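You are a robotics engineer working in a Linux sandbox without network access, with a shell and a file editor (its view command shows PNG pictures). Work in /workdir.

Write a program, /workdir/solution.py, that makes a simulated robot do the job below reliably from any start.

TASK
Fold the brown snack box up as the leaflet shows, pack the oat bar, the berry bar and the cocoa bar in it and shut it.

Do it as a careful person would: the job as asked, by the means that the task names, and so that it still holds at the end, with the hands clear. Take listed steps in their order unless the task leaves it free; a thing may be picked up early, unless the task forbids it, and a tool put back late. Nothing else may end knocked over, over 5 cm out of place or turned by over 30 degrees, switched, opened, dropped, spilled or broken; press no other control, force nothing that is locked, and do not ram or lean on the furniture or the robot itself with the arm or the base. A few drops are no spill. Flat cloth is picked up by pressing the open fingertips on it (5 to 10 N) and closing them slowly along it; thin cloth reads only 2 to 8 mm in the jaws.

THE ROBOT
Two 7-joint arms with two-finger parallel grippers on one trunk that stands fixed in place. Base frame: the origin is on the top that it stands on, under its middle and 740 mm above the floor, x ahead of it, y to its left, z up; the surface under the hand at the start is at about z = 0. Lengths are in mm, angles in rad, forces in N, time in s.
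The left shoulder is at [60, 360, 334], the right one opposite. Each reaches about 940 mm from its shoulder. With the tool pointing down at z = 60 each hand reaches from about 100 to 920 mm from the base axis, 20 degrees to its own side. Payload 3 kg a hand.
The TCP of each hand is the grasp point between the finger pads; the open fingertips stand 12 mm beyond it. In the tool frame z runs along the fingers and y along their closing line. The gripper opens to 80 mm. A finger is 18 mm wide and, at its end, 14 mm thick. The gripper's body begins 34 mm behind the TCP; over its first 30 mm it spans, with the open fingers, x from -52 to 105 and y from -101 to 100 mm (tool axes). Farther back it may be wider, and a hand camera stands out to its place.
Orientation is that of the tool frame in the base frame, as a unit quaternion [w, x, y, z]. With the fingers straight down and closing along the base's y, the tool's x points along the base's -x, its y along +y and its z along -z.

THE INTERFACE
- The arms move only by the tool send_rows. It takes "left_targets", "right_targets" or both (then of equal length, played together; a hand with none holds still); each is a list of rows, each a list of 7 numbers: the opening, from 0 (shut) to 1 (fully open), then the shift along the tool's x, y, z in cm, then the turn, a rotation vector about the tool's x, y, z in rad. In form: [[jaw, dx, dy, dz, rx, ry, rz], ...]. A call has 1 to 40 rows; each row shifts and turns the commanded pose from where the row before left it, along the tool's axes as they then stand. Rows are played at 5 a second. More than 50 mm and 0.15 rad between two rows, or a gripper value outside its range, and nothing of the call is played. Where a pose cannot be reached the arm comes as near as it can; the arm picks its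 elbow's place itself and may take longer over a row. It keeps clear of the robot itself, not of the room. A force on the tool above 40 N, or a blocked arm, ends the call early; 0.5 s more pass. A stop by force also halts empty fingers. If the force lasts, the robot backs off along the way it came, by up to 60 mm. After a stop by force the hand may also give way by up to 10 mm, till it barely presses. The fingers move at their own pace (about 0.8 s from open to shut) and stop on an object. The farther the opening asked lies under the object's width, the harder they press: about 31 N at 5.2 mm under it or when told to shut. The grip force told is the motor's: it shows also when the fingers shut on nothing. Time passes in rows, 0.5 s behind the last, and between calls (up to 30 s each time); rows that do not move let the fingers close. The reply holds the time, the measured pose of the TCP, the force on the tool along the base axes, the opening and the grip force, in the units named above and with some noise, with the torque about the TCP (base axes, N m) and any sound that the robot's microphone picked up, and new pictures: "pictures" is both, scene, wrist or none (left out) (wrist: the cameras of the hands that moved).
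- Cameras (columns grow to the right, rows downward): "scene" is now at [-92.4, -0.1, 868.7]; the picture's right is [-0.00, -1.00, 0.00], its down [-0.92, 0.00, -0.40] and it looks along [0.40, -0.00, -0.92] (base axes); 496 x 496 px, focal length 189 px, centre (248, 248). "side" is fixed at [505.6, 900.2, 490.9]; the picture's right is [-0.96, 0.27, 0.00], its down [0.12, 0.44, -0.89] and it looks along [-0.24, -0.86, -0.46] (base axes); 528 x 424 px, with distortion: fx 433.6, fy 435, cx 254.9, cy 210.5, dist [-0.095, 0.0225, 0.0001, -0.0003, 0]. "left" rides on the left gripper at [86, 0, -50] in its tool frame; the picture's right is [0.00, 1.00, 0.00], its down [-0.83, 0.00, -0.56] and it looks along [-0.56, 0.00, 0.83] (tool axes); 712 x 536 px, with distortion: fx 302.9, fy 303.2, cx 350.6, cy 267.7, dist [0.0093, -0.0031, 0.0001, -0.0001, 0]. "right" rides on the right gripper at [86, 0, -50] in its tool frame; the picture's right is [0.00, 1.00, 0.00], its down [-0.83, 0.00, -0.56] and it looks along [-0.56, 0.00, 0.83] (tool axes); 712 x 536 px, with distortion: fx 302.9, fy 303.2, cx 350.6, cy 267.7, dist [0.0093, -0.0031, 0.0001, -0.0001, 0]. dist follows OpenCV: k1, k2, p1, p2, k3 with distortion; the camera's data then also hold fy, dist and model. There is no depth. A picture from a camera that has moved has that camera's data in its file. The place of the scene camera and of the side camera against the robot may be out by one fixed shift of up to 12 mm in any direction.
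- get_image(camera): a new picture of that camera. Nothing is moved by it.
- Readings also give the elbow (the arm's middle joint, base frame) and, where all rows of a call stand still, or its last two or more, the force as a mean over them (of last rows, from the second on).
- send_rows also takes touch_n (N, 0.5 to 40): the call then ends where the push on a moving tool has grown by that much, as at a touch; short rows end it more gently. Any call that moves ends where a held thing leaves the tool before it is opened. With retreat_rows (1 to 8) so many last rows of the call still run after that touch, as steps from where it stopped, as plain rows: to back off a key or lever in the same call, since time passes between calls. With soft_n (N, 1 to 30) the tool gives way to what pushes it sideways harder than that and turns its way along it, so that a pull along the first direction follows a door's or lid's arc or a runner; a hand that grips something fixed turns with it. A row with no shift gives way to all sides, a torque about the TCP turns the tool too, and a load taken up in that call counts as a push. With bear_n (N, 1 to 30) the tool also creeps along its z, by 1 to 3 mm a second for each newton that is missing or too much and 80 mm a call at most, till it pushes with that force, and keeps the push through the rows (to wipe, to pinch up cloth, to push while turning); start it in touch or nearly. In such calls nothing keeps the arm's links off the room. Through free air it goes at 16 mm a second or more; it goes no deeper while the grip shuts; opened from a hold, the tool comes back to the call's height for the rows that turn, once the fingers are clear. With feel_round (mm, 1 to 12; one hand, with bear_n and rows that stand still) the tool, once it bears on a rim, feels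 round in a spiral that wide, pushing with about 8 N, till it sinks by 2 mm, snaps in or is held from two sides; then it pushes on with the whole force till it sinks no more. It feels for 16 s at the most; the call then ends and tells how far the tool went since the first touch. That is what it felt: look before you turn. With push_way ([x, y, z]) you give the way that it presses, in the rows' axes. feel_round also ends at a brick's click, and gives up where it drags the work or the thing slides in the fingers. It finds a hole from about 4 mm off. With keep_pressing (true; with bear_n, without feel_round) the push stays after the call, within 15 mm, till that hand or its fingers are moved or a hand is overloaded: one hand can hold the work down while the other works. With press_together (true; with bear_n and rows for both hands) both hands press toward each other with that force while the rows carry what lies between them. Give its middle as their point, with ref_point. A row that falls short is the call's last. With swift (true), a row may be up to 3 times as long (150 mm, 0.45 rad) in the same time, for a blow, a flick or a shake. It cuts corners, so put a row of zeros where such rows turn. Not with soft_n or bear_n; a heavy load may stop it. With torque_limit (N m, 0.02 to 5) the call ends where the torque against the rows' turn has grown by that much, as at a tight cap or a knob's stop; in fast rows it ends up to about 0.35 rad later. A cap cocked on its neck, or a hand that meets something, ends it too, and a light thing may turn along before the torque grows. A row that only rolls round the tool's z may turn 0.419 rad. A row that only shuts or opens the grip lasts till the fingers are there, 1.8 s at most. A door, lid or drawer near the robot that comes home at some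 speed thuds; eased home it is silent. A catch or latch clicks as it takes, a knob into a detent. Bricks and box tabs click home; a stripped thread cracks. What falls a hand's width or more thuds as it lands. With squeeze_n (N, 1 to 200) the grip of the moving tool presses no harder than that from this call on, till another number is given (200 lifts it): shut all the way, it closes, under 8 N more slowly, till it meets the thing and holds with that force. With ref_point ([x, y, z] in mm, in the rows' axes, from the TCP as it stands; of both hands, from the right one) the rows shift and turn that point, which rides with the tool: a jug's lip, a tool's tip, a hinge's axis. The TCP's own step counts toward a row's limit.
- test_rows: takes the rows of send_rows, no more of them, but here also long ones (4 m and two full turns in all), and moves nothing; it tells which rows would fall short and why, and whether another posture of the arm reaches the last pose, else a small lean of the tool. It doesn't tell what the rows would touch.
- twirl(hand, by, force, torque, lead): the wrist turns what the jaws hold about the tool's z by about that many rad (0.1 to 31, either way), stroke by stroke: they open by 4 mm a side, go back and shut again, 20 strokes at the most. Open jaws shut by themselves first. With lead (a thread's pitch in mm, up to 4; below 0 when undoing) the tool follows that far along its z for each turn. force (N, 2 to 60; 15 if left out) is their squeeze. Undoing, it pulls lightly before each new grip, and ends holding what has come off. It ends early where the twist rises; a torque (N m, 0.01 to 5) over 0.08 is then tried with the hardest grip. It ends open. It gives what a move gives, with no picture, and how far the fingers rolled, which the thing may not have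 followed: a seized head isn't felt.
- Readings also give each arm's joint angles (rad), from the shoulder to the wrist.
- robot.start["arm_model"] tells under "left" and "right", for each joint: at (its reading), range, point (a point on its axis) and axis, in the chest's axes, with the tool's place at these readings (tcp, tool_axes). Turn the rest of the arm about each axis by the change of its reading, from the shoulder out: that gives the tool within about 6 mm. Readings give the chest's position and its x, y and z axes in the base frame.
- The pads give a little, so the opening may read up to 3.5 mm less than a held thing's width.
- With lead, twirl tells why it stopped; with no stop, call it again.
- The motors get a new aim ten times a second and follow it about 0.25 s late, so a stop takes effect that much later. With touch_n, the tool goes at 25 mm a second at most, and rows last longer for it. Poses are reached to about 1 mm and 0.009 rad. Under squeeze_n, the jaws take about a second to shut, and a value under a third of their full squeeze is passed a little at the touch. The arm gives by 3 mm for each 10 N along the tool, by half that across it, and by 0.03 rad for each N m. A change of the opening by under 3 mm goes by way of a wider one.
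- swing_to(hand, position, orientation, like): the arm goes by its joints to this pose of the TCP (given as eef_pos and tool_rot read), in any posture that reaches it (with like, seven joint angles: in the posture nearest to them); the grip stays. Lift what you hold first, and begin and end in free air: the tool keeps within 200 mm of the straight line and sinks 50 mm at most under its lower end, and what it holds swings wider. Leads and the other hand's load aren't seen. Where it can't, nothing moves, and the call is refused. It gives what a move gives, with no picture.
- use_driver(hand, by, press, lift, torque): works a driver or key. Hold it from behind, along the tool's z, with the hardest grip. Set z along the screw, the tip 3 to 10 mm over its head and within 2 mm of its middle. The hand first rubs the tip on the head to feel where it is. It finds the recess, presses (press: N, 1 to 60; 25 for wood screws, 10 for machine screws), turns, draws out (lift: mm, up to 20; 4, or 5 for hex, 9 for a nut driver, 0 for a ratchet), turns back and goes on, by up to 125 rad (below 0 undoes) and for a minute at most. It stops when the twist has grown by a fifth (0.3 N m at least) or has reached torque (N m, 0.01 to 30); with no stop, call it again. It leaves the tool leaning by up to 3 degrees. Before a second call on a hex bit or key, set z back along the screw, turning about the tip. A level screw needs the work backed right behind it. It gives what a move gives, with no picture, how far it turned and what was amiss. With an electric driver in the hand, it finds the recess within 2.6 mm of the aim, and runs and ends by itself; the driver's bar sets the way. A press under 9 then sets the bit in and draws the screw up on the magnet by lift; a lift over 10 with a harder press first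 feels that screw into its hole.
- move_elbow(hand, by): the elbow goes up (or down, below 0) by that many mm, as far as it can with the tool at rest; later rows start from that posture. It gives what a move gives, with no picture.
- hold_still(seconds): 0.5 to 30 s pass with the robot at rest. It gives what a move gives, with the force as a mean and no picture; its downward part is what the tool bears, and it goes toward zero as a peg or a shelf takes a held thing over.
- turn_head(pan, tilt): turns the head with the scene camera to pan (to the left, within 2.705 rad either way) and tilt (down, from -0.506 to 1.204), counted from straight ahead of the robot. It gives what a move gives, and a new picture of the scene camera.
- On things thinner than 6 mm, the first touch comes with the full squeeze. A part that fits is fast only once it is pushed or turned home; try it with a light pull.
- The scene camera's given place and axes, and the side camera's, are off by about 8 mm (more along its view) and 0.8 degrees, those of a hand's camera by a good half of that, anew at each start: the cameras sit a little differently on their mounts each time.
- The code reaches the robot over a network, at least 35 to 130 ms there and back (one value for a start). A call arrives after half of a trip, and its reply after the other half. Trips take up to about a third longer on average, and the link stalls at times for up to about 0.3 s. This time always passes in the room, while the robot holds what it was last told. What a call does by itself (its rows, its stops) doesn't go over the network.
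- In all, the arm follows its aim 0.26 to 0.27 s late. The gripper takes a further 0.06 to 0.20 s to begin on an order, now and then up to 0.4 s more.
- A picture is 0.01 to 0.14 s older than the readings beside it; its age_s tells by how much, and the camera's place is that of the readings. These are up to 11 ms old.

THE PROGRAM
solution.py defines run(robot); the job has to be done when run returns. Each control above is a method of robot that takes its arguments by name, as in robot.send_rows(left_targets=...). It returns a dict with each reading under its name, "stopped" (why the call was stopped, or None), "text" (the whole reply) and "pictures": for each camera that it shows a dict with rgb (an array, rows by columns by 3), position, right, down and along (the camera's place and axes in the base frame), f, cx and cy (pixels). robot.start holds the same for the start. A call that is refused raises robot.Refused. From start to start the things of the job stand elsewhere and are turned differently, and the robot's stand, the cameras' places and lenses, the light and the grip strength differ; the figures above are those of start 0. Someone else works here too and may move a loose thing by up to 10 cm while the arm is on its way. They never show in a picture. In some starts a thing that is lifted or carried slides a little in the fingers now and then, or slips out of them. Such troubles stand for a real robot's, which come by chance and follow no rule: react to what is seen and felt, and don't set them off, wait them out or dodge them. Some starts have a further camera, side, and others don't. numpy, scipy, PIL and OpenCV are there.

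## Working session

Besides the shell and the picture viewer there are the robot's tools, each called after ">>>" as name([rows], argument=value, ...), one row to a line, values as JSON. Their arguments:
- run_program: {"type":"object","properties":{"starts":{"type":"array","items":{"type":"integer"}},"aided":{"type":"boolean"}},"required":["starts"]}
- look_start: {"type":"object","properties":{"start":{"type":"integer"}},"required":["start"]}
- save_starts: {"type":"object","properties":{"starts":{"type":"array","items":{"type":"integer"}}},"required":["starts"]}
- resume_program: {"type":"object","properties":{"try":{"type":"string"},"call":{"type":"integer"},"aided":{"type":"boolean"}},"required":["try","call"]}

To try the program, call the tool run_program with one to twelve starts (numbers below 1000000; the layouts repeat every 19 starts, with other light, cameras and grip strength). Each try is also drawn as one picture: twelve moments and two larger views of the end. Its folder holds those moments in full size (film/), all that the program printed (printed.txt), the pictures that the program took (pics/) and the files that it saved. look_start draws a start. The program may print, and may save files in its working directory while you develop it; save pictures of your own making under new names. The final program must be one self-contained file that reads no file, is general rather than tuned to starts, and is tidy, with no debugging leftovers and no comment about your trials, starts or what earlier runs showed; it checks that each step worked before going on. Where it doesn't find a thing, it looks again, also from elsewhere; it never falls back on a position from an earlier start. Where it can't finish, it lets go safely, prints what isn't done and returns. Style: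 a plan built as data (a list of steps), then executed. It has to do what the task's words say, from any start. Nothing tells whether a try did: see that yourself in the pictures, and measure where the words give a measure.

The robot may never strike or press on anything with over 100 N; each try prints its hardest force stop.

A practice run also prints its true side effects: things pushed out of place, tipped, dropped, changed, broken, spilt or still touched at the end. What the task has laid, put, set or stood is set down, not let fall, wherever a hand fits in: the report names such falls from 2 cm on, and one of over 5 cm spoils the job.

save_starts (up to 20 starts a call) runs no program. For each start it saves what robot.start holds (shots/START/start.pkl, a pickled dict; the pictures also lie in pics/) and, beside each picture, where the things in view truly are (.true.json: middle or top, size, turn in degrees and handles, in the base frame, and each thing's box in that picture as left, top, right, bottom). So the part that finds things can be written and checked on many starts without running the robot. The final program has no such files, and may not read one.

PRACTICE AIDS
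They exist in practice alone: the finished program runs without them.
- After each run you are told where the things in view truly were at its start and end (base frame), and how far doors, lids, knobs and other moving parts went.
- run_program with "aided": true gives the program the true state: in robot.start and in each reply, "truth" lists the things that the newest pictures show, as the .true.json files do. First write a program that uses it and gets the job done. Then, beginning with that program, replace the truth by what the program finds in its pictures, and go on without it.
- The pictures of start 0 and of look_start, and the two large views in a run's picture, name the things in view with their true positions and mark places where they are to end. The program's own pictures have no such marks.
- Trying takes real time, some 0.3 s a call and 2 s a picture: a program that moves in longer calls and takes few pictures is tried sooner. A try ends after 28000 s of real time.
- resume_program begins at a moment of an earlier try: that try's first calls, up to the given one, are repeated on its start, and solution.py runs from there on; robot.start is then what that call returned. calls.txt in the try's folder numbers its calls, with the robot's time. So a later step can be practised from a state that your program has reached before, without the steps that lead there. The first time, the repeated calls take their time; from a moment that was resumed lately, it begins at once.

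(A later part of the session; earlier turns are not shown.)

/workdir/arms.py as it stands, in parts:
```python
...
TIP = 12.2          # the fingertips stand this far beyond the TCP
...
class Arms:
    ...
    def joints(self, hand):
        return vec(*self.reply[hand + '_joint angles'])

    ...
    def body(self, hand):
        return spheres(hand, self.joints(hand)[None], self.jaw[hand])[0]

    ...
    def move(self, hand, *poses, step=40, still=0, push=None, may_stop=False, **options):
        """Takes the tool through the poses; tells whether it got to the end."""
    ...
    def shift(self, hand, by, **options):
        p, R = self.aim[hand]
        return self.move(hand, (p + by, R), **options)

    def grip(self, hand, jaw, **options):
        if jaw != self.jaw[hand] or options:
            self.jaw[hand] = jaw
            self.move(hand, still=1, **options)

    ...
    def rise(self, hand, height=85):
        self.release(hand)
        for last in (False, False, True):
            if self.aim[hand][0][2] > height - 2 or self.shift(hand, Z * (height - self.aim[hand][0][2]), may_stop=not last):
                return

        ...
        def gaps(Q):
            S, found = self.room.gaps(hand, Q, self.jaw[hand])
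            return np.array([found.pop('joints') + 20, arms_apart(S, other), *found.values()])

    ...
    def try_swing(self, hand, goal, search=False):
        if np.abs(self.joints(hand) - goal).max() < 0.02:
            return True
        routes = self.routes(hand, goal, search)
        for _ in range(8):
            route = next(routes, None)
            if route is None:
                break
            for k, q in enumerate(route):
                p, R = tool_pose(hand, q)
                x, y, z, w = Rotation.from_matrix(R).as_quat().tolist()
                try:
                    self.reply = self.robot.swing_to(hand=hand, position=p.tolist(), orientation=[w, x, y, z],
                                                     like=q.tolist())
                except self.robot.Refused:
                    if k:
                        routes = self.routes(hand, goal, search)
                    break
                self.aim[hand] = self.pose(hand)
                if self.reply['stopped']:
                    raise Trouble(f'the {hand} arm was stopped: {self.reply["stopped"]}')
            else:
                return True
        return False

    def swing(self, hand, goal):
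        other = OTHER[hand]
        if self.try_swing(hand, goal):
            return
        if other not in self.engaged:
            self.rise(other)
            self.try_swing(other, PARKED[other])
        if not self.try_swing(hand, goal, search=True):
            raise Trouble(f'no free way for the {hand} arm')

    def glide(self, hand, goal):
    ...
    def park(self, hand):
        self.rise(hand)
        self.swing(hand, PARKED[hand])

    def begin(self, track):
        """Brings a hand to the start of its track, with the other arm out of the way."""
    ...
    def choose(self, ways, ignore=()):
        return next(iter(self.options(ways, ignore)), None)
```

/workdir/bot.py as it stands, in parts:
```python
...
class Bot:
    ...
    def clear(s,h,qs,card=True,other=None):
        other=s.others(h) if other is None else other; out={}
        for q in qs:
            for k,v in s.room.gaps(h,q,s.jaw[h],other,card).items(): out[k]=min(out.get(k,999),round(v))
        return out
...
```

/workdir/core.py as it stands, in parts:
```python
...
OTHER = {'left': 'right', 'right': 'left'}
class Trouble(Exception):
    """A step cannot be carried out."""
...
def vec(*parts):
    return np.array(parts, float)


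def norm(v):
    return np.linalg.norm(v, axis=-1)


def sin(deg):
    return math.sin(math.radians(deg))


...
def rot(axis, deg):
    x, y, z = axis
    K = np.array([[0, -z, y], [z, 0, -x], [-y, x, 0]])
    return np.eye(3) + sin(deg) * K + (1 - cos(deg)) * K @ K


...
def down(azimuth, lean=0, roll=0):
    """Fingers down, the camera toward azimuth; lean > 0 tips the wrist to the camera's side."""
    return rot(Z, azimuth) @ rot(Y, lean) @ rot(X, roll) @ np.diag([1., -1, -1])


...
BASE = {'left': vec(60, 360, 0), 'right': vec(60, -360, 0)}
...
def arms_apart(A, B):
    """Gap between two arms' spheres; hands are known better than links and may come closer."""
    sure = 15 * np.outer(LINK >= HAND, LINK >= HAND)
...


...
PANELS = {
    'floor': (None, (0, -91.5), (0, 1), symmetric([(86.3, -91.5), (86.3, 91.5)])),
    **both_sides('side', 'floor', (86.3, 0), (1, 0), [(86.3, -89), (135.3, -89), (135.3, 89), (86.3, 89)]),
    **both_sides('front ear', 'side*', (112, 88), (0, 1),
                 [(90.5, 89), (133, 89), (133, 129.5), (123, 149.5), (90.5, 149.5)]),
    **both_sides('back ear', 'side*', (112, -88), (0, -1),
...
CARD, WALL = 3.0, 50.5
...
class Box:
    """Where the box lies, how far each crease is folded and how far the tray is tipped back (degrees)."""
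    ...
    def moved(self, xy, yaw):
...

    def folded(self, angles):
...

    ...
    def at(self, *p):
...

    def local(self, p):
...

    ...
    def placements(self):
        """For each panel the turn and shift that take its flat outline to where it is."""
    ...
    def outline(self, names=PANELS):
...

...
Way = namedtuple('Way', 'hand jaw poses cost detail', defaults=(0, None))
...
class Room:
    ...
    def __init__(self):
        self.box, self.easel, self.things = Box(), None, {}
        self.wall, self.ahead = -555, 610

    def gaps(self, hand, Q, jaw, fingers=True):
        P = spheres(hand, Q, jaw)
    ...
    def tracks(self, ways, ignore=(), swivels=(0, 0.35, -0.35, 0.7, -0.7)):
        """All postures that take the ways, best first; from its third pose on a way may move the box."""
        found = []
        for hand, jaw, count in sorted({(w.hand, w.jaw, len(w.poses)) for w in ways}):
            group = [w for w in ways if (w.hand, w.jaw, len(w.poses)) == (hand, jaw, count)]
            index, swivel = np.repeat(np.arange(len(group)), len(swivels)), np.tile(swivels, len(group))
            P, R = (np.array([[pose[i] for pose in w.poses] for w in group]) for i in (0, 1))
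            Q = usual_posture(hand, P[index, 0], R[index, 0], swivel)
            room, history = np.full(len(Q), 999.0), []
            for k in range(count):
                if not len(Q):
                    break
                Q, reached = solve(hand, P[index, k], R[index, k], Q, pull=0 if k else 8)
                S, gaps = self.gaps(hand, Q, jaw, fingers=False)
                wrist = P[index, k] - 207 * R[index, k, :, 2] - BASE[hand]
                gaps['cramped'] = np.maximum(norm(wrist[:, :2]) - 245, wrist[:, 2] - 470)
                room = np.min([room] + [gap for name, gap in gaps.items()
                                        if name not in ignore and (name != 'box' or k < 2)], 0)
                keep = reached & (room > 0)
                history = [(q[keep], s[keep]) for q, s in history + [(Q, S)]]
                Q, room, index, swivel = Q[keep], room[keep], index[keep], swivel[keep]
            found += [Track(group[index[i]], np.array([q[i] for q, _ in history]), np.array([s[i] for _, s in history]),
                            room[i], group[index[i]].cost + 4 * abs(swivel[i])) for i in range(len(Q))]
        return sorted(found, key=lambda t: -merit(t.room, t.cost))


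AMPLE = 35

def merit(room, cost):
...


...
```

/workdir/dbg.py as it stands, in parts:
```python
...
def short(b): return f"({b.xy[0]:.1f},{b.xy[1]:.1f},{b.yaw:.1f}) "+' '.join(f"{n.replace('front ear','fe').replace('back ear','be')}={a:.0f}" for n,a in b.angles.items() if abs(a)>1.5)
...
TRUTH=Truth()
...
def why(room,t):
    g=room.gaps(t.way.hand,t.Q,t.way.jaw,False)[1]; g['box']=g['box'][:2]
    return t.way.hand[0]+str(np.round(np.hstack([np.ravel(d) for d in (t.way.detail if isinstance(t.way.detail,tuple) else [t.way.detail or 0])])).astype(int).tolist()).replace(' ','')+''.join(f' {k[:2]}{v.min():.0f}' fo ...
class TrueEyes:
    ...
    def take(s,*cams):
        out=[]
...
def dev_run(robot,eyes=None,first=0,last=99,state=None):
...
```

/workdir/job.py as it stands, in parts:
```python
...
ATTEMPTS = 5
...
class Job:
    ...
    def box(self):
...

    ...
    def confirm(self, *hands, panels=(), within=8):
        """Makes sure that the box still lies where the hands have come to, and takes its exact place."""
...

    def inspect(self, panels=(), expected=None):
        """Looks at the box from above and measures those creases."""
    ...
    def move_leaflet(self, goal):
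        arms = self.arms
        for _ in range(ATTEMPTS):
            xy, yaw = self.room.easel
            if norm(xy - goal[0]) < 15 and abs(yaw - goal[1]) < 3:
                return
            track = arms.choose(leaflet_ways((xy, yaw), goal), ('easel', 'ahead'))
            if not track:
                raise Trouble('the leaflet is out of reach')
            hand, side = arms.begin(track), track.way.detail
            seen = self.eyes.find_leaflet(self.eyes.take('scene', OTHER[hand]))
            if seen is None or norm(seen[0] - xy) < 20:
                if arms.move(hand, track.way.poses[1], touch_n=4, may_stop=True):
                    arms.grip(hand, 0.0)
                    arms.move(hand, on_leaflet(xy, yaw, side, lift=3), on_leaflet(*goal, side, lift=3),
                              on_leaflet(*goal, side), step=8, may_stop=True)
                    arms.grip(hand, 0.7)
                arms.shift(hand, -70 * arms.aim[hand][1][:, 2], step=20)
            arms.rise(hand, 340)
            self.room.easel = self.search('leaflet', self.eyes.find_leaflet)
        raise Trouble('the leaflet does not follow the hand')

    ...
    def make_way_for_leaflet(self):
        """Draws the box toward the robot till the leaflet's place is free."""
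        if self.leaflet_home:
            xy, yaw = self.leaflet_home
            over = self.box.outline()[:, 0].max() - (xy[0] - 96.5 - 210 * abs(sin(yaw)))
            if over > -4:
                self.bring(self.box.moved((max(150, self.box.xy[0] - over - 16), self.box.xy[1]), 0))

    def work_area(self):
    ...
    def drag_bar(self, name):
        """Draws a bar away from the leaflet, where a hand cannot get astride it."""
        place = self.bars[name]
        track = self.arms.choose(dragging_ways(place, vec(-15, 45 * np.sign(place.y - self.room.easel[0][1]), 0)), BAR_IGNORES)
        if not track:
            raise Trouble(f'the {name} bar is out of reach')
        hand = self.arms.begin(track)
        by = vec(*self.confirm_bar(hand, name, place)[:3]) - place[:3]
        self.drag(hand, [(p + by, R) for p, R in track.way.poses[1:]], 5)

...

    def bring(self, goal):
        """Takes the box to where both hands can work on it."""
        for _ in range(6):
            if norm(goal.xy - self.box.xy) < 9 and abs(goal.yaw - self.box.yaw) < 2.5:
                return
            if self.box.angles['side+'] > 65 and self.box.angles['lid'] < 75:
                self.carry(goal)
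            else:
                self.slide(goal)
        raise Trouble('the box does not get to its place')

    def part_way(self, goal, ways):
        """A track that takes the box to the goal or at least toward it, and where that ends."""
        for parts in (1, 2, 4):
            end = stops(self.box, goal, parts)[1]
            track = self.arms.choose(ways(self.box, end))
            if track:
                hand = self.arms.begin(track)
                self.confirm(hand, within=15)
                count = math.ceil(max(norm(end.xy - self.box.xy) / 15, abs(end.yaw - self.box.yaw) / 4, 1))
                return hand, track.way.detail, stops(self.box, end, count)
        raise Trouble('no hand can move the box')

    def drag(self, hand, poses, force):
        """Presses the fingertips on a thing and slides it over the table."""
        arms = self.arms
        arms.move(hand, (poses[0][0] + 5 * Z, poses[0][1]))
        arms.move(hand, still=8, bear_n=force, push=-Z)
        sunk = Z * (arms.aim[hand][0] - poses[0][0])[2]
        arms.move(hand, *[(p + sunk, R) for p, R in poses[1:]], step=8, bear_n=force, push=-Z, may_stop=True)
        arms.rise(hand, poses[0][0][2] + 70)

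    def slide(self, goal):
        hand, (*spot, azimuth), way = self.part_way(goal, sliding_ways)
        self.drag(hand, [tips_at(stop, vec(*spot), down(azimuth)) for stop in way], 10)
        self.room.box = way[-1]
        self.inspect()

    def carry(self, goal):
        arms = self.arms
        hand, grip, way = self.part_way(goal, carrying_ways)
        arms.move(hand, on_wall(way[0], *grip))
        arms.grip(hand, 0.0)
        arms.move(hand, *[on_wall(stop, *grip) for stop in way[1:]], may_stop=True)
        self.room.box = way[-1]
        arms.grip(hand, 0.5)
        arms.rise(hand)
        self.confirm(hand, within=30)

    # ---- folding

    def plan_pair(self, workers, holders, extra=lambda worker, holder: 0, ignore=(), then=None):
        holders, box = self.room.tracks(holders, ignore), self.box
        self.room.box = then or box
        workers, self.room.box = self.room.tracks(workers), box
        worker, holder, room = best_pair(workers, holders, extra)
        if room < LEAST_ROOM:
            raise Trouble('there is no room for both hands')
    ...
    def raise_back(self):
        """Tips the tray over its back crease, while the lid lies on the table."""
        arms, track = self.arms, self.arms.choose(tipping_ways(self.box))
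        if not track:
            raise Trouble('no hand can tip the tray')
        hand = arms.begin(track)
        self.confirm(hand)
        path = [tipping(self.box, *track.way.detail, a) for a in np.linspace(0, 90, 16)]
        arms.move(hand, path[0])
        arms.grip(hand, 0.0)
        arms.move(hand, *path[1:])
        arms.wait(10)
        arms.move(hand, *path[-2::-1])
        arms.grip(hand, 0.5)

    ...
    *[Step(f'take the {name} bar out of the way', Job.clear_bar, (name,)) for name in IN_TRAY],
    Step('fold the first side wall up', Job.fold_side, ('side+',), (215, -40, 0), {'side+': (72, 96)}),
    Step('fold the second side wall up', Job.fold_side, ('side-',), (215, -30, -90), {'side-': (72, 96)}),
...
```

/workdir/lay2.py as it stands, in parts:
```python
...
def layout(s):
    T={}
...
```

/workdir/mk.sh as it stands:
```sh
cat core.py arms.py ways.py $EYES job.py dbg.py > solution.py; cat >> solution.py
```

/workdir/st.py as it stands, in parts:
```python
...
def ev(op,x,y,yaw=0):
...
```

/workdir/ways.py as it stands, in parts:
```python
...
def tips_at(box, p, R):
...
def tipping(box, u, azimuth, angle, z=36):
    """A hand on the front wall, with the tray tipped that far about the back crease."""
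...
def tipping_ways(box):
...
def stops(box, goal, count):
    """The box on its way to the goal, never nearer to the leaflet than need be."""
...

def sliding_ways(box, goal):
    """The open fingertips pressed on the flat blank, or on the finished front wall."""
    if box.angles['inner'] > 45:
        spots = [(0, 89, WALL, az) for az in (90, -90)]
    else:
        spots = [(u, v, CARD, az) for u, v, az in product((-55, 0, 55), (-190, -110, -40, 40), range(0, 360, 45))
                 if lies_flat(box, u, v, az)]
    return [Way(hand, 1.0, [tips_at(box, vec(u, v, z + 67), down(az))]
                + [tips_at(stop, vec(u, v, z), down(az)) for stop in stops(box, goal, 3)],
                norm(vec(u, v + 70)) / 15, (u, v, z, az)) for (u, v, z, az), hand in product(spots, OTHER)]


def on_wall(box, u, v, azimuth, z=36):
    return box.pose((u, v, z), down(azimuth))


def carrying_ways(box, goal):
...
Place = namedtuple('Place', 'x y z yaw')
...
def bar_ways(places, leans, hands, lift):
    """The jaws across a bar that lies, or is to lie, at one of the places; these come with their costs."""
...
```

View /workdir/runs/087_start21/film.png

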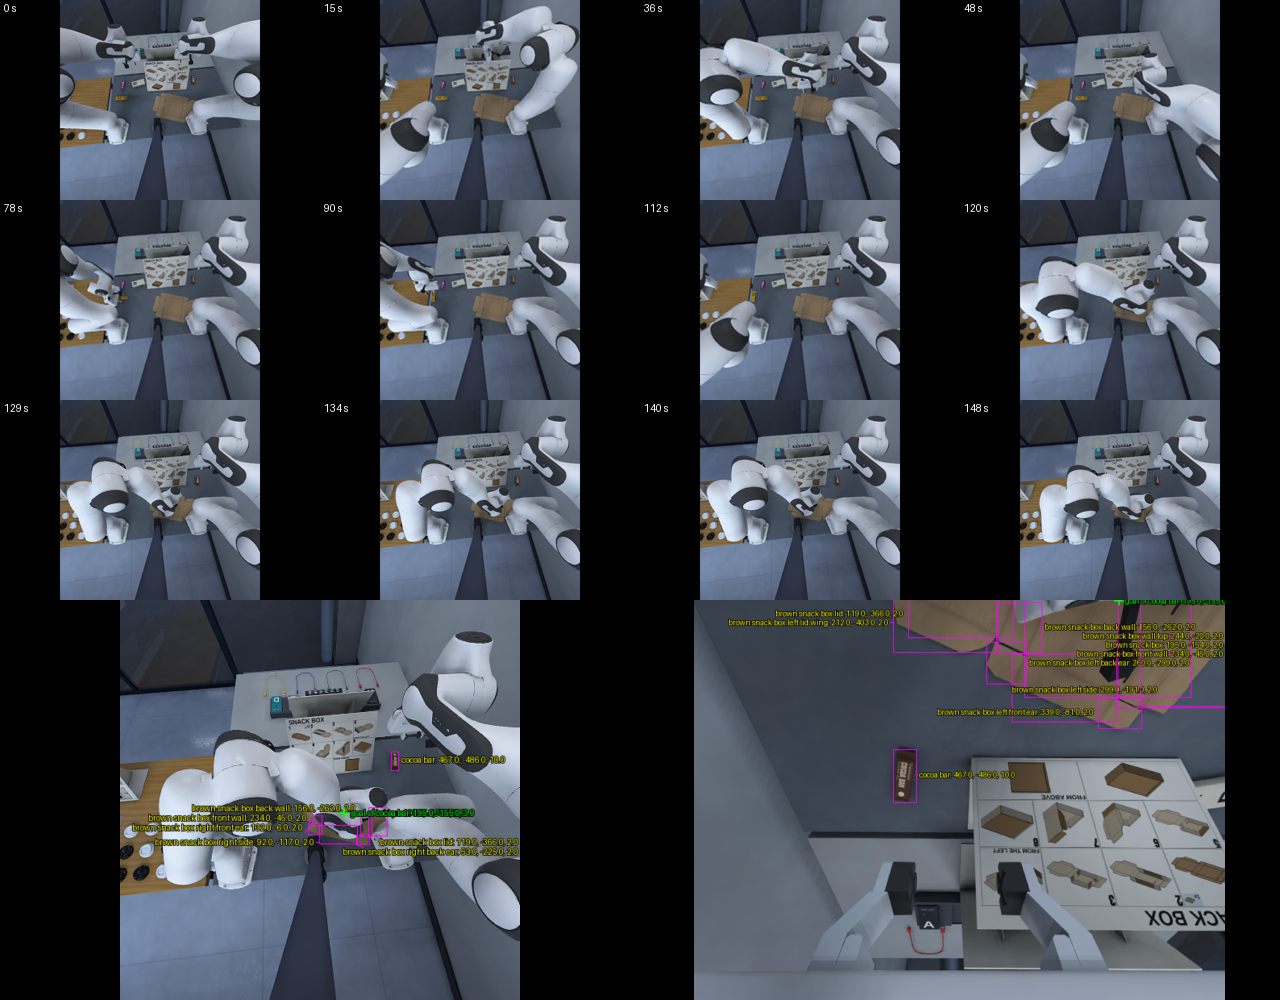

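```bash
cd /workdir && sh mk.sh <<'E'
def run(robot):
    job=dev_run(robot,first=99,state='/workdir/runs/086_start21/state6.pkl'); arms=job.arms
    def true():
        job.eyes.take('scene'); job.room.box=TRUTH.box.folded({}); return job.box
    b=true(); t=arms.choose(sliding_ways(b,b)); hand=arms.begin(t); u,v,z,az=t.way.detail; print(hand,t.way.detail); v=0
    for lean,roll,jaw,force,step in ((-10,8,0,9,4),(0,0,0,9,4),(-10,0,0,9,4),(0,8,0,9,4),(0,-8,0,9,4),(-10,8,0,9,8),(0,0,1,4,4),(0,8,1,9,4),(0,20,1,9,4),(-10,8,0,4,4),(-10,8,0,2,8),(0,0,0,2,4)):
        b=true(); sgn=1 if b.xy[1]<-20 else -1; g=b.moved(b.xy+sgn*vec(5,60),b.yaw+sgn*12)
        arms.grip(hand,jaw); way=stops(b,g,2)
        poses=[tips_at(s,vec(u,v,z+9*abs(sin(lean))+(14+40*jaw)*abs(sin(roll))),down(az,lean,roll)) for s in way]
        try:
            arms.move(hand,(poses[0][0]+5*Z,poses[0][1])); arms.move(hand,still=10,bear_n=force,push=-Z)
            sunk=Z*(arms.aim[hand][0]-poses[0][0])[2]
            ok=arms.move(hand,*[(p+sunk,R) for p,R in poses[1:]],step=step,bear_n=force,push=-Z,may_stop=True); F=arms.force(hand)
            arms.rise(hand,50)
        except Trouble: pass
        e=true()
        print(lean,roll,jaw,force,step,ok,'shift %.2f turn %.2f'%((e.at(u,v,0)-b.at(u,v,0))@(g.at(u,v,0)-b.at(u,v,0))/norm(g.at(u,v,0)-b.at(u,v,0))**2,(e.yaw-b.yaw)/(g.yaw-b.yaw)),F,short(e))
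E
```

```text
(no output)
```

>>> resume_program(try="086_start21", call=66, aided=true)

```text
start 21: the program ran to its end; ended at 225 s after 78 calls; force stops 0; side effects: none; picture: runs/088_start21/film.png
truly, at the start (base frame, mm): brown snack box middle [191.0, -168.0, 2.0], turned 161.0 degrees; oat bar middle [339.0, 349.0, 10.0], turned -95.0 degrees; brown snack box inside top [190.0, -169.0, 3.0], turned 161.0 degrees; berry bar middle [497.0, 340.0, 10.0], turned 172.0 degrees; cocoa bar middle [483.0, -441.0, 10.0], turned -13.0 degrees; leaflet middle [477.0, -139.0, 133.0], turned -93.0 degrees; battery pack middle [500.0, 170.0, 13.0], turned -168.0 degrees; brown snack box left side middle [295.0, -203.0, 2.0], turned to 0.0 degrees (shut 90.0, open 0.0); brown snack box left back ear middle [258.0, -312.0, 2.0], turned to 0.0 degrees (shut 90.0, open 0.0); brown snack box left front ear middle [333.0, -92.0, 2.0], turned to -0.0 degrees (shut 90.0, open 0.0); charging chart middle [761.0, -150.0, 133.0], turned 90.0 degrees; brown snack box left lid wing middle [212.0, -416.0, 2.0], turned to 0.0 degrees (shut 90.0, open 0.0); brown snack box inner wall middle [245.0, -8.0, 2.0], turned to 0.0 degrees (shut 90.0, open 0.0); brown snack box back wall middle [154.0, -277.0, 2.0], turned to -0.0 degrees (shut 90.0, open 0.0)
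truly, at the end (base frame, mm): brown snack box middle [213.0, -17.0, 2.0], turned 167.0 degrees; oat bar middle [371.0, 431.0, 10.0], turned -179.0 degrees; brown snack box inside top [213.0, -18.0, 3.0], turned 167.0 degrees; berry bar middle [497.0, 340.0, 10.0], turned 172.0 degrees; cocoa bar middle [467.0, -486.0, 10.0], turned -13.0 degrees; brown snack box back wall middle [187.0, -129.0, 2.0], turned to 0.0 degrees (shut 90.0, open 0.0); brown snack box left side middle [321.0, -41.0, 2.0], turned to 0.2 degrees (shut 90.0, open 0.0); brown snack box left back ear middle [295.0, -153.0, 2.0], turned to 0.2 degrees (shut 90.0, open 0.0); brown snack box right side middle [106.0, 8.0, 2.0], turned to 0.3 degrees (shut 90.0, open 0.0); brown snack box right back ear middle [80.0, -104.0, 2.0], turned to 0.2 degrees (shut 90.0, open 0.0); brown snack box front wall middle [239.0, 96.0, 2.0], turned to 0.0 degrees (shut 90.0, open 0.0); brown snack box lid middle [163.0, -236.0, 2.0], turned to -0.0 degrees (shut 90.0, open 0.0); brown snack box wall top middle [245.0, 122.0, 2.0], turned to 0.0 degrees (shut 90.0, open 0.0); brown snack box left front ear middle [347.0, 73.0, 2.0], turned to 0.0 degrees (shut 90.0, open 0.0); brown snack box right front ear middle [132.0, 122.0, 2.0], turned to -0.0 degrees (shut 90.0, open 0.0); brown snack box left lid wing middle [260.0, -262.0, 2.0], turned to 0.1 degrees (shut 90.0, open 0.0)
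truly, parts that move: brown snack box left side turns from 90 (shut) to 0 (open) degrees: 0 at the start, 0 to 0.2 on the way, 0.2 at the end; brown snack box left back ear turns from 90 (shut) to 0 (open) degrees: 0 at the start, 0 to 0.2 on the way, 0.2 at the end; brown snack box left front ear turns from 90 (shut) to 0 (open) degrees: -0 at the start, -0 to -0 on the way, 0 at the end; brown snack box left lid wing turns from 90 (shut) to 0 (open) degrees: 0 at the start, 0 to 0.1 on the way, 0.1 at the end; brown snack box inner wall turns from 90 (shut) to 0 (open) degrees: 0 at the start, 0 to 0 on the way, -0 at the end; brown snack box back wall turns from 90 (shut) to 0 (open) degrees: -0 at the start, -0 to -0 on the way, 0 at the end; brown snack box lid turns from 90 (shut) to 0 (open) degrees: 0 at the start, 0 to 0 on the way, -0 at the end; brown snack box right side turns from 90 (shut) to 0 (open) degrees: 0 at the start, 0 to 0.3 on the way, 0.3 at the end
end 66 0 s; real 0 cpu 1 (191.0,-167.5,-18.9) 
left (0, -40, 3.0, 45)
-10 8 0 9 4 True shift 0.93 turn 0.21 [-1.3 -2.2  7.7] (195.7,-111.9,-16.1) 
0 0 0 9 4 True shift 0.70 turn 0.17 [ 0.1 -3.6  7.1] (198.7,-69.8,-14.0) 
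-10 0 0 9 4 True shift 0.69 turn 0.09 [-1.5 -2.4  9.2] (203.5,-28.8,-13.0) 
0 8 0 9 4 True shift 0.82 turn 0.25 [-1.7 -2.4  8.2] (211.0,20.4,-10.0) 
0 -8 0 9 4 True shift 0.81 turn 0.18 [0.7 2.6 9.6] (208.2,-28.5,-12.1) 
-10 8 0 9 8 True shift 0.85 turn 0.10 [-0.1 -3.2  9.8] (215.3,22.1,-10.9) 
0 0 1 4 4 True shift 0.20 turn 0.07 [0.9 1.5 3.7] (213.0,10.1,-11.8) 
0 8 1 9 4 True shift 0.89 turn 0.42 [0.3 3.7 8.6] (204.0,-43.2,-16.9) 
0 20 1 9 4 True shift 0.93 turn 0.39 [ 0.  -3.7  8. ] (215.5,12.3,-12.2) 
-10 8 0 4 4 True shift 0.70 turn 0.07 [1.1 1.5 2.4] (209.4,-29.7,-13.0) 
-10 8 0 2 8 True shift 0.40 turn 0.04 [ 0.5 -0.7  0. ] (213.2,-6.1,-12.6) 
0 0 0 2 4 True shift 0.17 turn 0.03 [0.7 1.2 0.9] (213.2,-16.6,-13.0)
```

```bash
cd /workdir && grep -n "REFUSED" runs/086_start35/log.txt | head -3; awk '/STEP 3/{f=1} f' runs/086_start35/log.txt | cut -c1-260 | head -24; cat st.py; python3 lay2.py | head -19
```

```text
73:  70  101.7   REFUSED swing_to it found no way there; nothing moved
74:  71  101.7   REFUSED swing_to it found no way there; nothing moved
76:  73  103.1   REFUSED swing_to it found no way there; nothing moved
  67   94.4 == STEP 3 clear_bar oat real 85 cpu 7
  67   94.4    find_bar [31, 32, 33] oat [280. 367.   0.  89.] 0.0s
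  67   94.4    find_bar [31, 32, 33] berry [ 333.  580.    0. -128.] 0.0s
  67   94.4    find_bar [31, 32, 33] cocoa [ 455. -292.    0. -162.] 0.0s
  67   94.4    begin 11 r[280,367,0,269,18]
  68   98.4      send_ r [ 460.2 -425.3  370.2] F [-0.5  0.1  1.1] w 51.7
  69  101.7      swing r [255.3 165.7 240.9] F [-0.1 -0.  -0.2] w 51.7
  70  101.7   REFUSED swing_to it found no way there; nothing moved
  71  101.7   REFUSED swing_to it found no way there; nothing moved
  72  103.1      swing r [255.9 165.4 241. ] F [-0.2  0.2  0.7] w 51.7
  73  103.1   REFUSED swing_to it found no way there; nothing moved
  74  103.1   REFUSED swing_to it found no way there; nothing moved
  75  104.5      swing r [255.9 165.4 240.9] F [-0.1 -0.6  0.7] w 51.7
  76  104.5   REFUSED swing_to it found no way there; nothing moved
  77  104.5   REFUSED swing_to it found no way there; nothing moved
  78  105.9      swing r [255.9 165.4 241. ] F [0.1 0.4 0.1] w 51.7
  79  105.9   REFUSED swing_to it found no way there; nothing moved
  80  105.9   REFUSED swing_to it found no way there; nothing moved
  81  105.9   REFUSED swing_to it found no way there; nothing moved
  82  107.5      swing r [255.9 165.4 241. ] F [ 0.2 -0.7 -0.3] w 51.7
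  83  107.5   REFUSED swing_to it found no way there; nothing moved
  84  107.5   REFUSED swing_to it found no way there; nothing moved
  85  108.9      swing r [255.9 165.4 240.9] F [-0.5  0.3 -0.3] w 51.7
  86  108.9   REFUSED swing_to it found no way there; nothing moved
import sys
exec(open('core.py').read()+open('arms.py').read()+open('ways.py').read())
def why(room,t):
    g=room.gaps(t.way.hand,t.Q,t.way.jaw,False)[1]; g['box']=g['box'][:2]; return t.way.hand[0]+str(t.way.detail).replace(' ','')+''.join(f'{k[:2]}{v.min():.0f}' for k,v in g.items() if v.min()<22)
_eg=easel_gap
def easel_gap(P,r,xy,yaw): return np.minimum(_eg(P,r,(xy[0],-236),0),_eg(P,r,(xy[0],110),0))
room=Room(); room.easel=(vec(512,0),0)
S={'side+':81,'side-':81}; EARS=['front ear+','back ear+','back ear-','front ear-']
TRAY={n:88 for n in ('side+','side-','front ear+','front ear-','back ear+','back ear-','front','top','inner')}
def pair(w,h,extra=lambda a,b:0,ignore=(),pressed=None):
    H=room.tracks(h,ignore); b=room.box
    if pressed: room.box=pressed
    Ws=room.tracks(w); W,Hh,r=best_pair(Ws,H,extra)
    out=f'{r:.0f} '+(why(room,W)+' ' if W else f'({len(Ws)},{len(H)})'); room.box=b
    return out+(why(room,Hh) if W else '')
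def ev(op,x,y,yaw=0):
    def B(a): room.box=Box((x,y),yaw,a); return room.box
    if op=='side+': return pair(*side_ways(B({}),op))
    if op=='side-': return pair(*side_ways(B({'side+':81}),op))
    if 'ear' in op: return pair(*ear_ways(B({**S,**{e:86 for e in EARS[:EARS.index(op)]}}),op,-20,160))
    if op=='front': return pair(*front_ways(B({**S,**{e:86 for e in EARS}})),ignore=('box',))
    if op=='fork': return pair(*fork_ways(B({**S,**{e:86 for e in EARS},'front':51,'top':32})))
    if op=='back':
        T=room.tracks(tipping_ways(B(TRAY))); return f'{T[0].room:.0f} '+why(room,T[0]) if T else '-'
    if op in('flap','wing+','wing-'):
        b=B({**TRAY,'back':33,'flap':0 if op=='flap' else 60,'wing+':92 if op=='wing-' else 0}); return pair(*lid_part_ways(b,op),ignore=('box',),pressed=lid_pressed(b))
    if op=='shut': return pair(*shutting_ways(B({**TRAY,'back':30,'flap':60,'wing+':92,'wing-':92}),30))
if __name__=='__main__':
    for op,xs,ys,*yaw in eval(sys.argv[1]):
        for x in xs: print(op,x,' | '.join(f'{y}: '+ev(op,x,y,*yaw) for y in ys),flush=True)
0 leaf(461,-100,-82) oat (277,389,148) berr(452,433,47) coco(421,-520,-11) batt(500,270,-168) []
1 leaf(402,109,-86) oat (264,520,140) berr(388,611,80) coco(271,-205,15) batt(450,420,-168) []
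2 leaf(477,-139,-93) oat (339,349,-95) berr(497,340,172) coco(483,-441,-13) batt(500,170,-168) []
3 leaf(473,-60,-96) oat (401,259,-98) berr(277,475,-148) coco(487,-386,-80) batt(500,370,-168) []
4 leaf(500,-63,-91) oat (551,444,60) berr(327,366,-175) coco(438,-478,58) batt(500,270,-168) []
5 leaf(484,-136,-88) oat (311,-134,-123) berr(266,200,-150) coco(534,-467,150) batt(500,170,-168) []
6 leaf(388,-236,-83) oat (157,238,-24) berr(320,275,-8) coco(426,-661,-60) batt(450,120,-168) []
7 leaf(405,-145,-94) oat (234,219,-88) berr(334,353,170) coco(393,-564,-126) batt(500,170,-168) []
8 leaf(415,-79,-89) oat (523,417,-24) berr(302,453,119) coco(376,-563,-75) batt(500,270,-168) []
9 leaf(450,-187,-89) oat (459,350,-89) berr(221,282,43) coco(351,-557,-51) batt(500,170,-168) []
10 leaf(462,45,-83) oat (255,363,72) berr(217,560,34) coco(477,-320,-60) batt(500,370,-168) []
11 leaf(478,29,-81) oat (505,546,57) berr(324,508,-12) coco(488,-316,-10) batt(500,370,-168) []
12 leaf(493,-141,-95) oat (337,218,-174) berr(489,379,145) coco(535,-484,95) batt(500,220,-168) []
13 leaf(383,-141,-97) oat (361,394,178) berr(344,257,106) coco(467,-472,-109) batt(450,220,-168) []
14 leaf(434,100,-92) oat (236,418,35) berr(380,563,-178) coco(337,-258,-166) batt(450,420,-168) []
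15 leaf(430,77,-93) oat (273,382,169) berr(458,561,162) coco(313,-249,32) batt(450,420,-168) []
16 leaf(366,21,-87) oat (280,367,89) berr(332,580,-128) coco(455,-291,-162) batt(450,420,-168) []
17 leaf(503,-212,-86) oat (363,330,-176) berr(510,294,3) coco(325,-330,108) batt(500,170,-168) []
18 leaf(514,-160,-90) oat (322,287,-15) berr(162,143,-146) coco(504,-467,-179) batt(500,170,-168) []
```

```bash
cd /workdir && sh mk.sh <<'E'
def run(robot):
    job=dev_run(robot,first=99,state='/workdir/runs/086_start35/state3.pkl'); arms=job.arms; job.room.things.clear()
    def attempt(hand,place,leans):
        for lean in leans:
            for t in [t for t in job.room.tracks(bar_ways([(place,0)],(lean,),(hand,),45),('box','ahead','cramped'),swivels=(0,.7,-.7))]:
                P,g=job.room.gaps(hand,t.Q,.65,False); ap=arms_apart(P,arms.body(OTHER[hand])).min()
                if ap<5: continue
                w=t.way.poses[1][0]-207*t.way.poses[1][1][:,2]-BASE[hand]
                p,R=t.way.poses[0]; x,y,z,ww=Rotation.from_matrix(R).as_quat().tolist()
                try:
                    arms.grip(hand,.65); arms.swing(hand,t.Q[0]); off=np.abs(arms.joints(hand)-t.Q[0]).max()
                    r=robot.test_rows(**{hand+'_targets':[[.65,*((-48*Z)@R/10).tolist(),0,0,0]]})['text'][:150].replace('\n',' ')
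                except Trouble: r='REFUSED'; off=0
                print(hand,np.round(t.way.detail[0]),lean,'q3 %.1f wrist %.0f itself %.0f joints %.0f apart %.0f off %.2f'%(t.Q[0][2],norm(w[:2]),g['itself'].min(),g['joints'].min(),ap,off),r)
    attempt('left',Place(280,367,0,89),(0,18,36))
    arms.park('left'); attempt('right',Place(280,367,0,89),(0,18,36))
E
```

```text
(no output)
```

>>> resume_program(try="086_start35", call=67, aided=true)

```text
start 35: the program ran to its end; ended at 113 s after 30 calls; force stops 0; side effects: none; picture: runs/089_start35/film.png
truly, at the start (base frame, mm): brown snack box middle [43.0, 179.0, 2.0], turned 160.0 degrees; oat bar middle [280.0, 367.0, 10.0], turned 89.0 degrees; brown snack box inside top [43.0, 178.0, 3.0], turned 160.0 degrees; berry bar middle [333.0, 580.0, 10.0], turned -128.0 degrees; cocoa bar middle [455.0, -292.0, 10.0], turned -162.0 degrees; battery pack middle [450.0, 420.0, 13.0], turned -168.0 degrees; charging chart middle [711.0, 100.0, 133.0], turned 90.0 degrees; leaflet middle [366.0, 21.0, 133.0], turned -87.0 degrees; brown snack box left front ear middle [187.0, 251.0, 2.0], turned to -0.0 degrees (shut 90.0, open 0.0)
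truly, at the end (base frame, mm): brown snack box middle [43.0, 179.0, 2.0], turned 160.0 degrees; oat bar middle [280.0, 367.0, 10.0], turned 89.0 degrees; brown snack box inside top [43.0, 178.0, 3.0], turned 160.0 degrees; berry bar middle [333.0, 580.0, 10.0], turned -128.0 degrees; cocoa bar middle [455.0, -292.0, 10.0], turned -162.0 degrees; brown snack box left front ear middle [187.0, 251.0, 2.0], turned to -0.0 degrees (shut 90.0, open 0.0); battery pack middle [450.0, 420.0, 13.0], turned -168.0 degrees; brown snack box inner wall middle [102.0, 337.0, 2.0], turned to 0.0 degrees (shut 90.0, open 0.0); brown snack box wall top middle [93.0, 313.0, 2.0], turned to -0.0 degrees (shut 90.0, open 0.0); brown snack box front wall middle [84.0, 287.0, 2.0], turned to -0.0 degrees (shut 90.0, open 0.0); brown snack box left side middle [146.0, 141.0, 2.0], turned to 0.0 degrees (shut 90.0, open 0.0); brown snack box right side middle [-60.0, 218.0, 2.0], turned to 0.0 degrees (shut 90.0, open 0.0); brown snack box left back ear middle [106.0, 34.0, 2.0], turned to 0.0 degrees (shut 90.0, open 0.0); leaflet middle [510.0, 16.0, 133.0], turned -90.0 degrees; brown snack box back wall middle [3.0, 71.0, 2.0], turned to -0.0 degrees (shut 90.0, open 0.0)
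truly, parts that move: brown snack box left front ear turns from 90 (shut) to 0 (open) degrees: -0 at the start, -0 to -0 on the way, -0 at the end; brown snack box inner wall turns from 90 (shut) to 0 (open) degrees: 0 at the start, 0 to 0 on the way, 0 at the end; brown snack box left side turns from 90 (shut) to 0 (open) degrees: 0 at the start, 0 to 0 on the way, 0 at the end; brown snack box left back ear turns from 90 (shut) to 0 (open) degrees: 0 at the start, 0 to 0 on the way, 0 at the end; brown snack box left lid wing turns from 90 (shut) to 0 (open) degrees: 0 at the start, 0 to 0 on the way, 0 at the end; brown snack box back wall turns from 90 (shut) to 0 (open) degrees: -0 at the start, -0 to -0 on the way, -0 at the end; brown snack box front wall turns from 90 (shut) to 0 (open) degrees: -0 at the start, -0 to -0 on the way, -0 at the end; brown snack box lid turns from 90 (shut) to 0 (open) degrees: 0 at the start, 0 to 0 on the way, 0 at the end
end 67 0 s; real 46 cpu 1 (43.0,179.0,-20.0) 
   ! 92 : no free way for the right arm
right [280 367   0 269] 18 q3 0.2 wrist 698 itself 355 joints 145 apart 11 off 0.00 REFUSED
right [280 367   0 269] 36 q3 0.3 wrist 643 itself 339 joints 101 apart 40 off 0.07 every row is in reach
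right [280 367   0 269] 36 q3 0.3 wrist 643 itself 339 joints 101 apart 47 off 0.01 every row is in reach
right [280 367   0 269] 36 q3 0.3 wrist 643 itself 339 joints 101 apart 33 off 0.06 every row is in reach
```

```bash
cd /workdir && cat > s9.py <<'E'
from st import *
import sys
for yaw in eval(sys.argv[1]):
    for x in (150,185,215,240):
        b=Box((x,0),yaw); o=b.outline()
        if o[:,0].max()>415: continue
        print(yaw,x,'xmax %.0f y %.0f %.0f'%(o[:,0].max(),o[:,1].min(),o[:,1].max()),' | '.join(f'{y}: '+ev('side+',x,y,yaw).split()[0] for y in (-120,-80,-40,0,40,80)),flush=True)
E
export OMP_NUM_THREADS=1 OPENBLAS_NUM_THREADS=1; (python3 s9.py "(-40,-28,-15)" > /tmp/a.txt & python3 s9.py "(0,12,25)" > /tmp/b.txt; wait); cat /tmp/a.txt /tmp/b.txt; python3 - <<'E'
from lay2 import layout
print([(round(layout(s)['brown snack box']['centre'][0]),round(layout(s)['brown snack box']['centre'][1]),round((layout(s)['brown snack box']['yaw']+360)%360-180)) for s in range(19) if 'brown snack box' in layout(s)])
E
```

```text
-40 150 xmax 340 y -313 200 -120: 2 | -80: 17 | -40: 17 | 0: 9 | 40: 2 | 80: -13
-40 185 xmax 375 y -313 200 -120: 19 | -80: 26 | -40: 32 | 0: 24 | 40: 13 | 80: 2
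-40 215 xmax 405 y -313 200 -120: 17 | -80: 17 | -40: 24 | 0: 30 | 40: 25 | 80: 7
-28 150 xmax 329 y -343 208 -120: 12 | -80: 5 | -40: 13 | 0: 9 | 40: 2 | 80: 0
-28 185 xmax 364 y -343 208 -120: 18 | -80: 19 | -40: 23 | 0: 22 | 40: 17 | 80: 6
-28 215 xmax 394 y -343 208 -120: 15 | -80: 11 | -40: 23 | 0: 26 | 40: 25 | 80: 12
-15 150 xmax 312 y -358 207 -120: 17 | -80: 9 | -40: 5 | 0: 10 | 40: 9 | 80: 3
-15 185 xmax 347 y -358 207 -120: 11 | -80: 18 | -40: 12 | 0: 17 | 40: 15 | 80: 11
-15 215 xmax 377 y -358 207 -120: 15 | -80: 24 | -40: 16 | 0: 20 | 40: 20 | 80: 16
-15 240 xmax 402 y -358 207 -120: 11 | -80: 19 | -40: 19 | 0: 19 | 40: 19 | 80: 20
0 150 xmax 285 y -353 192 -120: 12 | -80: 8 | -40: 5 | 0: 6 | 40: 4 | 80: 20
0 185 xmax 320 y -353 192 -120: 11 | -80: 9 | -40: 11 | 0: 9 | 40: 11 | 80: 11
0 215 xmax 350 y -353 192 -120: 17 | -80: 21 | -40: 19 | 0: 16 | 40: 20 | 80: 19
0 240 xmax 375 y -353 192 -120: 4 | -80: 5 | -40: 5 | 0: 5 | 40: 5 | 80: 5
12 150 xmax 331 y -359 205 -120: 4 | -80: 4 | -40: 3 | 0: 2 | 40: 4 | 80: 12
12 185 xmax 366 y -359 205 -120: 12 | -80: 15 | -40: 14 | 0: 14 | 40: 10 | 80: 19
12 215 xmax 396 y -359 205 -120: 17 | -80: 21 | -40: 16 | 0: 22 | 40: 23 | 80: 23
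25 150 xmax 384 y -348 209 -120: 6 | -80: 2 | -40: 2 | 0: 9 | 40: 8 | 80: 5
[(191, -192, -11), (40, 192, 1), (191, -168, -19), (163, 128, -13), (196, -119, -37), (106, -195, 6), (120, -201, 4), (89, -167, -3), (180, -29, 3), (210, -82, 0), (217, 30, 14), (141, 140, -6), (181, -109, -25), (48, -175, -20), (56, 173, -1), (100, 163, 8), (43, 179, -20), (126, -176, 24), (229, -226, 10)]
```

```bash
cd /workdir && python3 - <<'E'
import re
def sub(f,a,b):
    s=open(f).read(); assert s.count(a)==1,(f,a,s.count(a)); open(f,'w').write(s.replace(a,b))
s=open('ways.py').read()
a=s.index('def sliding_ways'); b=s.index('def on_wall')
s=s[:a]+'''def trailed(box, spot, stiffness, by):
    """Where the blank gets to when one spot of it is drawn along: it trails behind like a cart."""
    arm, yaw = spot + 65 * Y, box.yaw
    for _ in range(6):
        yaw += math.degrees(np.cross(rot(Z, yaw) @ arm, by / 6)[2] / (arm @ arm + stiffness))
    return box.moved(box.at(*spot) + by - rot(Z, yaw) @ spot, yaw)


def sliding_ways(box, goal):
    """One corner of the shut fingers pressed on a flat panel; strokes that end nearer the goal cost less."""
    def miss(end):
        return (norm(end.xy - goal.xy) / 4 + 2 * max(0, abs(end.yaw - goal.yaw) - 8)
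                + max(0, end.outline()[:, 0].max() - 410))

    ways = []
    for name, (R, _) in box.placements().items():
        outline = np.array(PANELS[name][3])
        middle, half = (outline.min(0) + outline.max(0)) / 2, np.ptp(outline, axis=0) / 2
        spread = [(-50, 0, 50) if size > 80 else (0,) for size in half]
        for offset, longest in product(product(*spread), (170, 70)) if R[2, 2] > 0.995 and half.min() > 15 else ():
            spot = vec(*middle + offset, 0)
            by = goal.at(*spot) - box.at(*spot)
            by *= min(1, longest / max(norm(by), 1))
            end = trailed(box, spot, 150 ** 2 + 11 * half @ half, by)
            if miss(end) < miss(box):
                tip, cost = box.at(*spot) + CARD * Z, miss(end)
                ways += [Way(hand, 0.0, [(p + 65 * Z, R), (p, R), (p + 1.08 * by, R)], cost, end)
                         for azimuth, hand in product(range(0, 360, 45), OTHER)
                         for R in [down(azimuth, -10, 8)] for p in [tip - R @ vec(-8.7, 14.3, TIP)]]
    return ways


def hooking_ways(box, by):
    """The open fingers behind the shut box's far wall, to draw it toward the robot."""
    return [Way(hand, 1.0, [tips_at(box, vec(u, 0, z), down(*attitude)) for u, z in ((104, 100), (104, 39), (100 - by, 39))])
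            for attitude, hand in product(((180, 10), (0, -10)), OTHER)]


'''+s[b:]
open('ways.py','w').write(s)
s=open('job.py').read()
a=s.index('    def bring(self'); b=s.index('    # ---- folding')
s=s[:a]+'''    def bring(self, goal):
        """Takes the box to where both hands can work on it; with a wall to grip, that goes exactly."""
        walled = self.box.angles['side+'] > 65
        for _ in range(10):
            if norm(goal.xy - self.box.xy) < 9 and abs(goal.yaw - self.box.yaw) < (2.5 if walled else 14):
                return
            (self.carry if walled else self.slide)(goal)
        raise Trouble('the box does not get to its place')

    def reach_box(self, ways, ignore=(), within=15):
        """Has a hand ready for the best of these ways, which it returns."""
        track = self.arms.choose(ways, ignore)
        if not track:
            raise Trouble('no hand gets at the box')
        self.confirm(self.arms.begin(track), within=within)
        return track.way

    def drag(self, hand, start, end, force):
        """Presses the fingertips on a thing and slides it over the table."""
        arms = self.arms
        arms.move(hand, (start[0] + 5 * Z, start[1]))
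        arms.move(hand, still=10, bear_n=force, push=-Z)
        arms.shift(hand, end[0] - start[0], step=4, bear_n=force, push=-Z, may_stop=True)
        arms.rise(hand, start[0][2] + 70)

    def slide(self, goal):
        way = self.reach_box(sliding_ways(self.box, goal))
        self.drag(way.hand, *way.poses[1:], 10)
        self.room.box = way.detail
        self.inspect()

    def carry(self, goal):
        arms = self.arms
        way = self.reach_box([way._replace(cost=way.cost + 40 * (parts - 1), detail=(*way.detail, parts))
                              for parts in (1, 2, 4) for way in carrying_ways(self.box, stops(self.box, goal, parts)[1])])
        hand, (*grip, parts) = way.hand, way.detail
        end = stops(self.box, goal, parts)[1]
        count = math.ceil(max(norm(end.xy - self.box.xy) / 15, abs(end.yaw - self.box.yaw) / 4, 1))
        path = [on_wall(stop, *grip) for stop in stops(self.box, end, count)]
        arms.move(hand, path[0])
        arms.grip(hand, 0.0)
        arms.move(hand, *path[1:], may_stop=True)
        self.room.box = end
        arms.grip(hand, 0.5)
        arms.rise(hand)
        self.confirm(hand, within=30)

    def draw_back(self, by):
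        way = self.reach_box(hooking_ways(self.box, by), ('easel', 'box'), within=4)
        self.arms.move(way.hand, way.poses[1], touch_n=5)
        self.arms.move(way.hand, way.poses[2], step=8)
        self.arms.shift(way.hand, 6 * X)
        self.arms.rise(way.hand, 120)
        self.room.box = self.box.moved(self.box.at(-by, 0, 0), self.box.yaw)
        self.inspect()

'''+s[b:]
open('job.py','w').write(s)
sub('job.py','''        self.drag(hand, [(p + by, R) for p, R in track.way.poses[1:]], 5)''','''        self.drag(hand, *[(p + by, R) for p, R in track.way.poses[1:]], 5)''')
sub('job.py','''            over = self.box.outline()[:, 0].max() - (xy[0] - 96.5 - 210 * abs(sin(yaw)))
            if over > -4:
                self.bring(self.box.moved((max(150, self.box.xy[0] - over - 16), self.box.xy[1]), 0))
''','''            foot = xy[0] - 96.5 - 210 * abs(sin(yaw))
            by = min(self.box.outline()[:, 0].max() + 15 - foot, self.box.xy[0] - 150)
            if by > 10 and self.box.angles['lid'] > 75:
                self.draw_back(by)
            elif by > 10:
                self.bring(self.box.moved(self.box.xy - (by, 0), self.box.yaw))
''')
sub('job.py','''        arms, track = self.arms, self.arms.choose(tipping_ways(self.box))
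        if not track:
            raise Trouble('no hand can tip the tray')
        hand = arms.begin(track)
        self.confirm(hand)
        path = [tipping(self.box, *track.way.detail, a) for a in np.linspace(0, 90, 16)]
''','''        arms, way = self.arms, self.reach_box(tipping_ways(self.box), within=8)
        hand, path = way.hand, [tipping(self.box, *way.detail, a) for a in np.linspace(0, 90, 16)]
''')
sub('job.py',"(215, -40, 0), {'side+'","(212, -40, -5), {'side+'")
sub('job.py','''        for _ in range(ATTEMPTS):
            reason = None
''','''        self.room.barred.clear()
        for _ in range(ATTEMPTS):
            reason = None
''')
sub('core.py',"        self.wall, self.ahead = -555, 610\n","        self.wall, self.ahead = -555, 610\n        self.barred = []        # postures to which the robot found no way\n")
sub('core.py',"        return sorted(found, key=lambda t: -merit(t.room, t.cost))\n\n\nAMPLE",
"        found = [t for t in found if not any(t.way.hand == hand and np.abs(t.Q[0] - q).max() < 0.2 for hand, q in self.barred)]\n        return sorted(found, key=lambda t: -merit(t.room, t.cost))\n\n\nAMPLE")
sub('arms.py',"search=True):\n            raise Trouble","search=True):\n            self.room.barred.append((hand, goal))\n            raise Trouble")
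sub('arms.py',"for _ in range(8):\n            route","for _ in range(5):\n            route")
sub('dbg.py',"""    return t.way.hand[0]+str(np.round(np.hstack([np.ravel(d) for d in (t.way.detail if isinstance(t.way.detail,tuple) else [t.way.detail or 0])]))""","""    if isinstance(t.way.detail,Box): return t.way.hand[0]+f' at {room.box.local(t.way.poses[1][0])} to '+short(t.way.detail)
    return t.way.hand[0]+str(np.round(np.hstack([np.ravel(d) for d in (t.way.detail if isinstance(t.way.detail,tuple) else [t.way.detail or 0])]))""")
exec(open('core.py').read())
R=down(0,-10,8); print([( (a,b),round((R@vec(a,b,12.2))[2],1)) for a in(-8.7,8.7) for b in(-14.3,14.3)])
E
```

```text
[((-8.7, -14.3), np.float64(-11.4)), ((-8.7, 14.3), np.float64(-15.4)), ((8.7, -14.3), np.float64(-8.4)), ((8.7, 14.3), np.float64(-12.3))]
```

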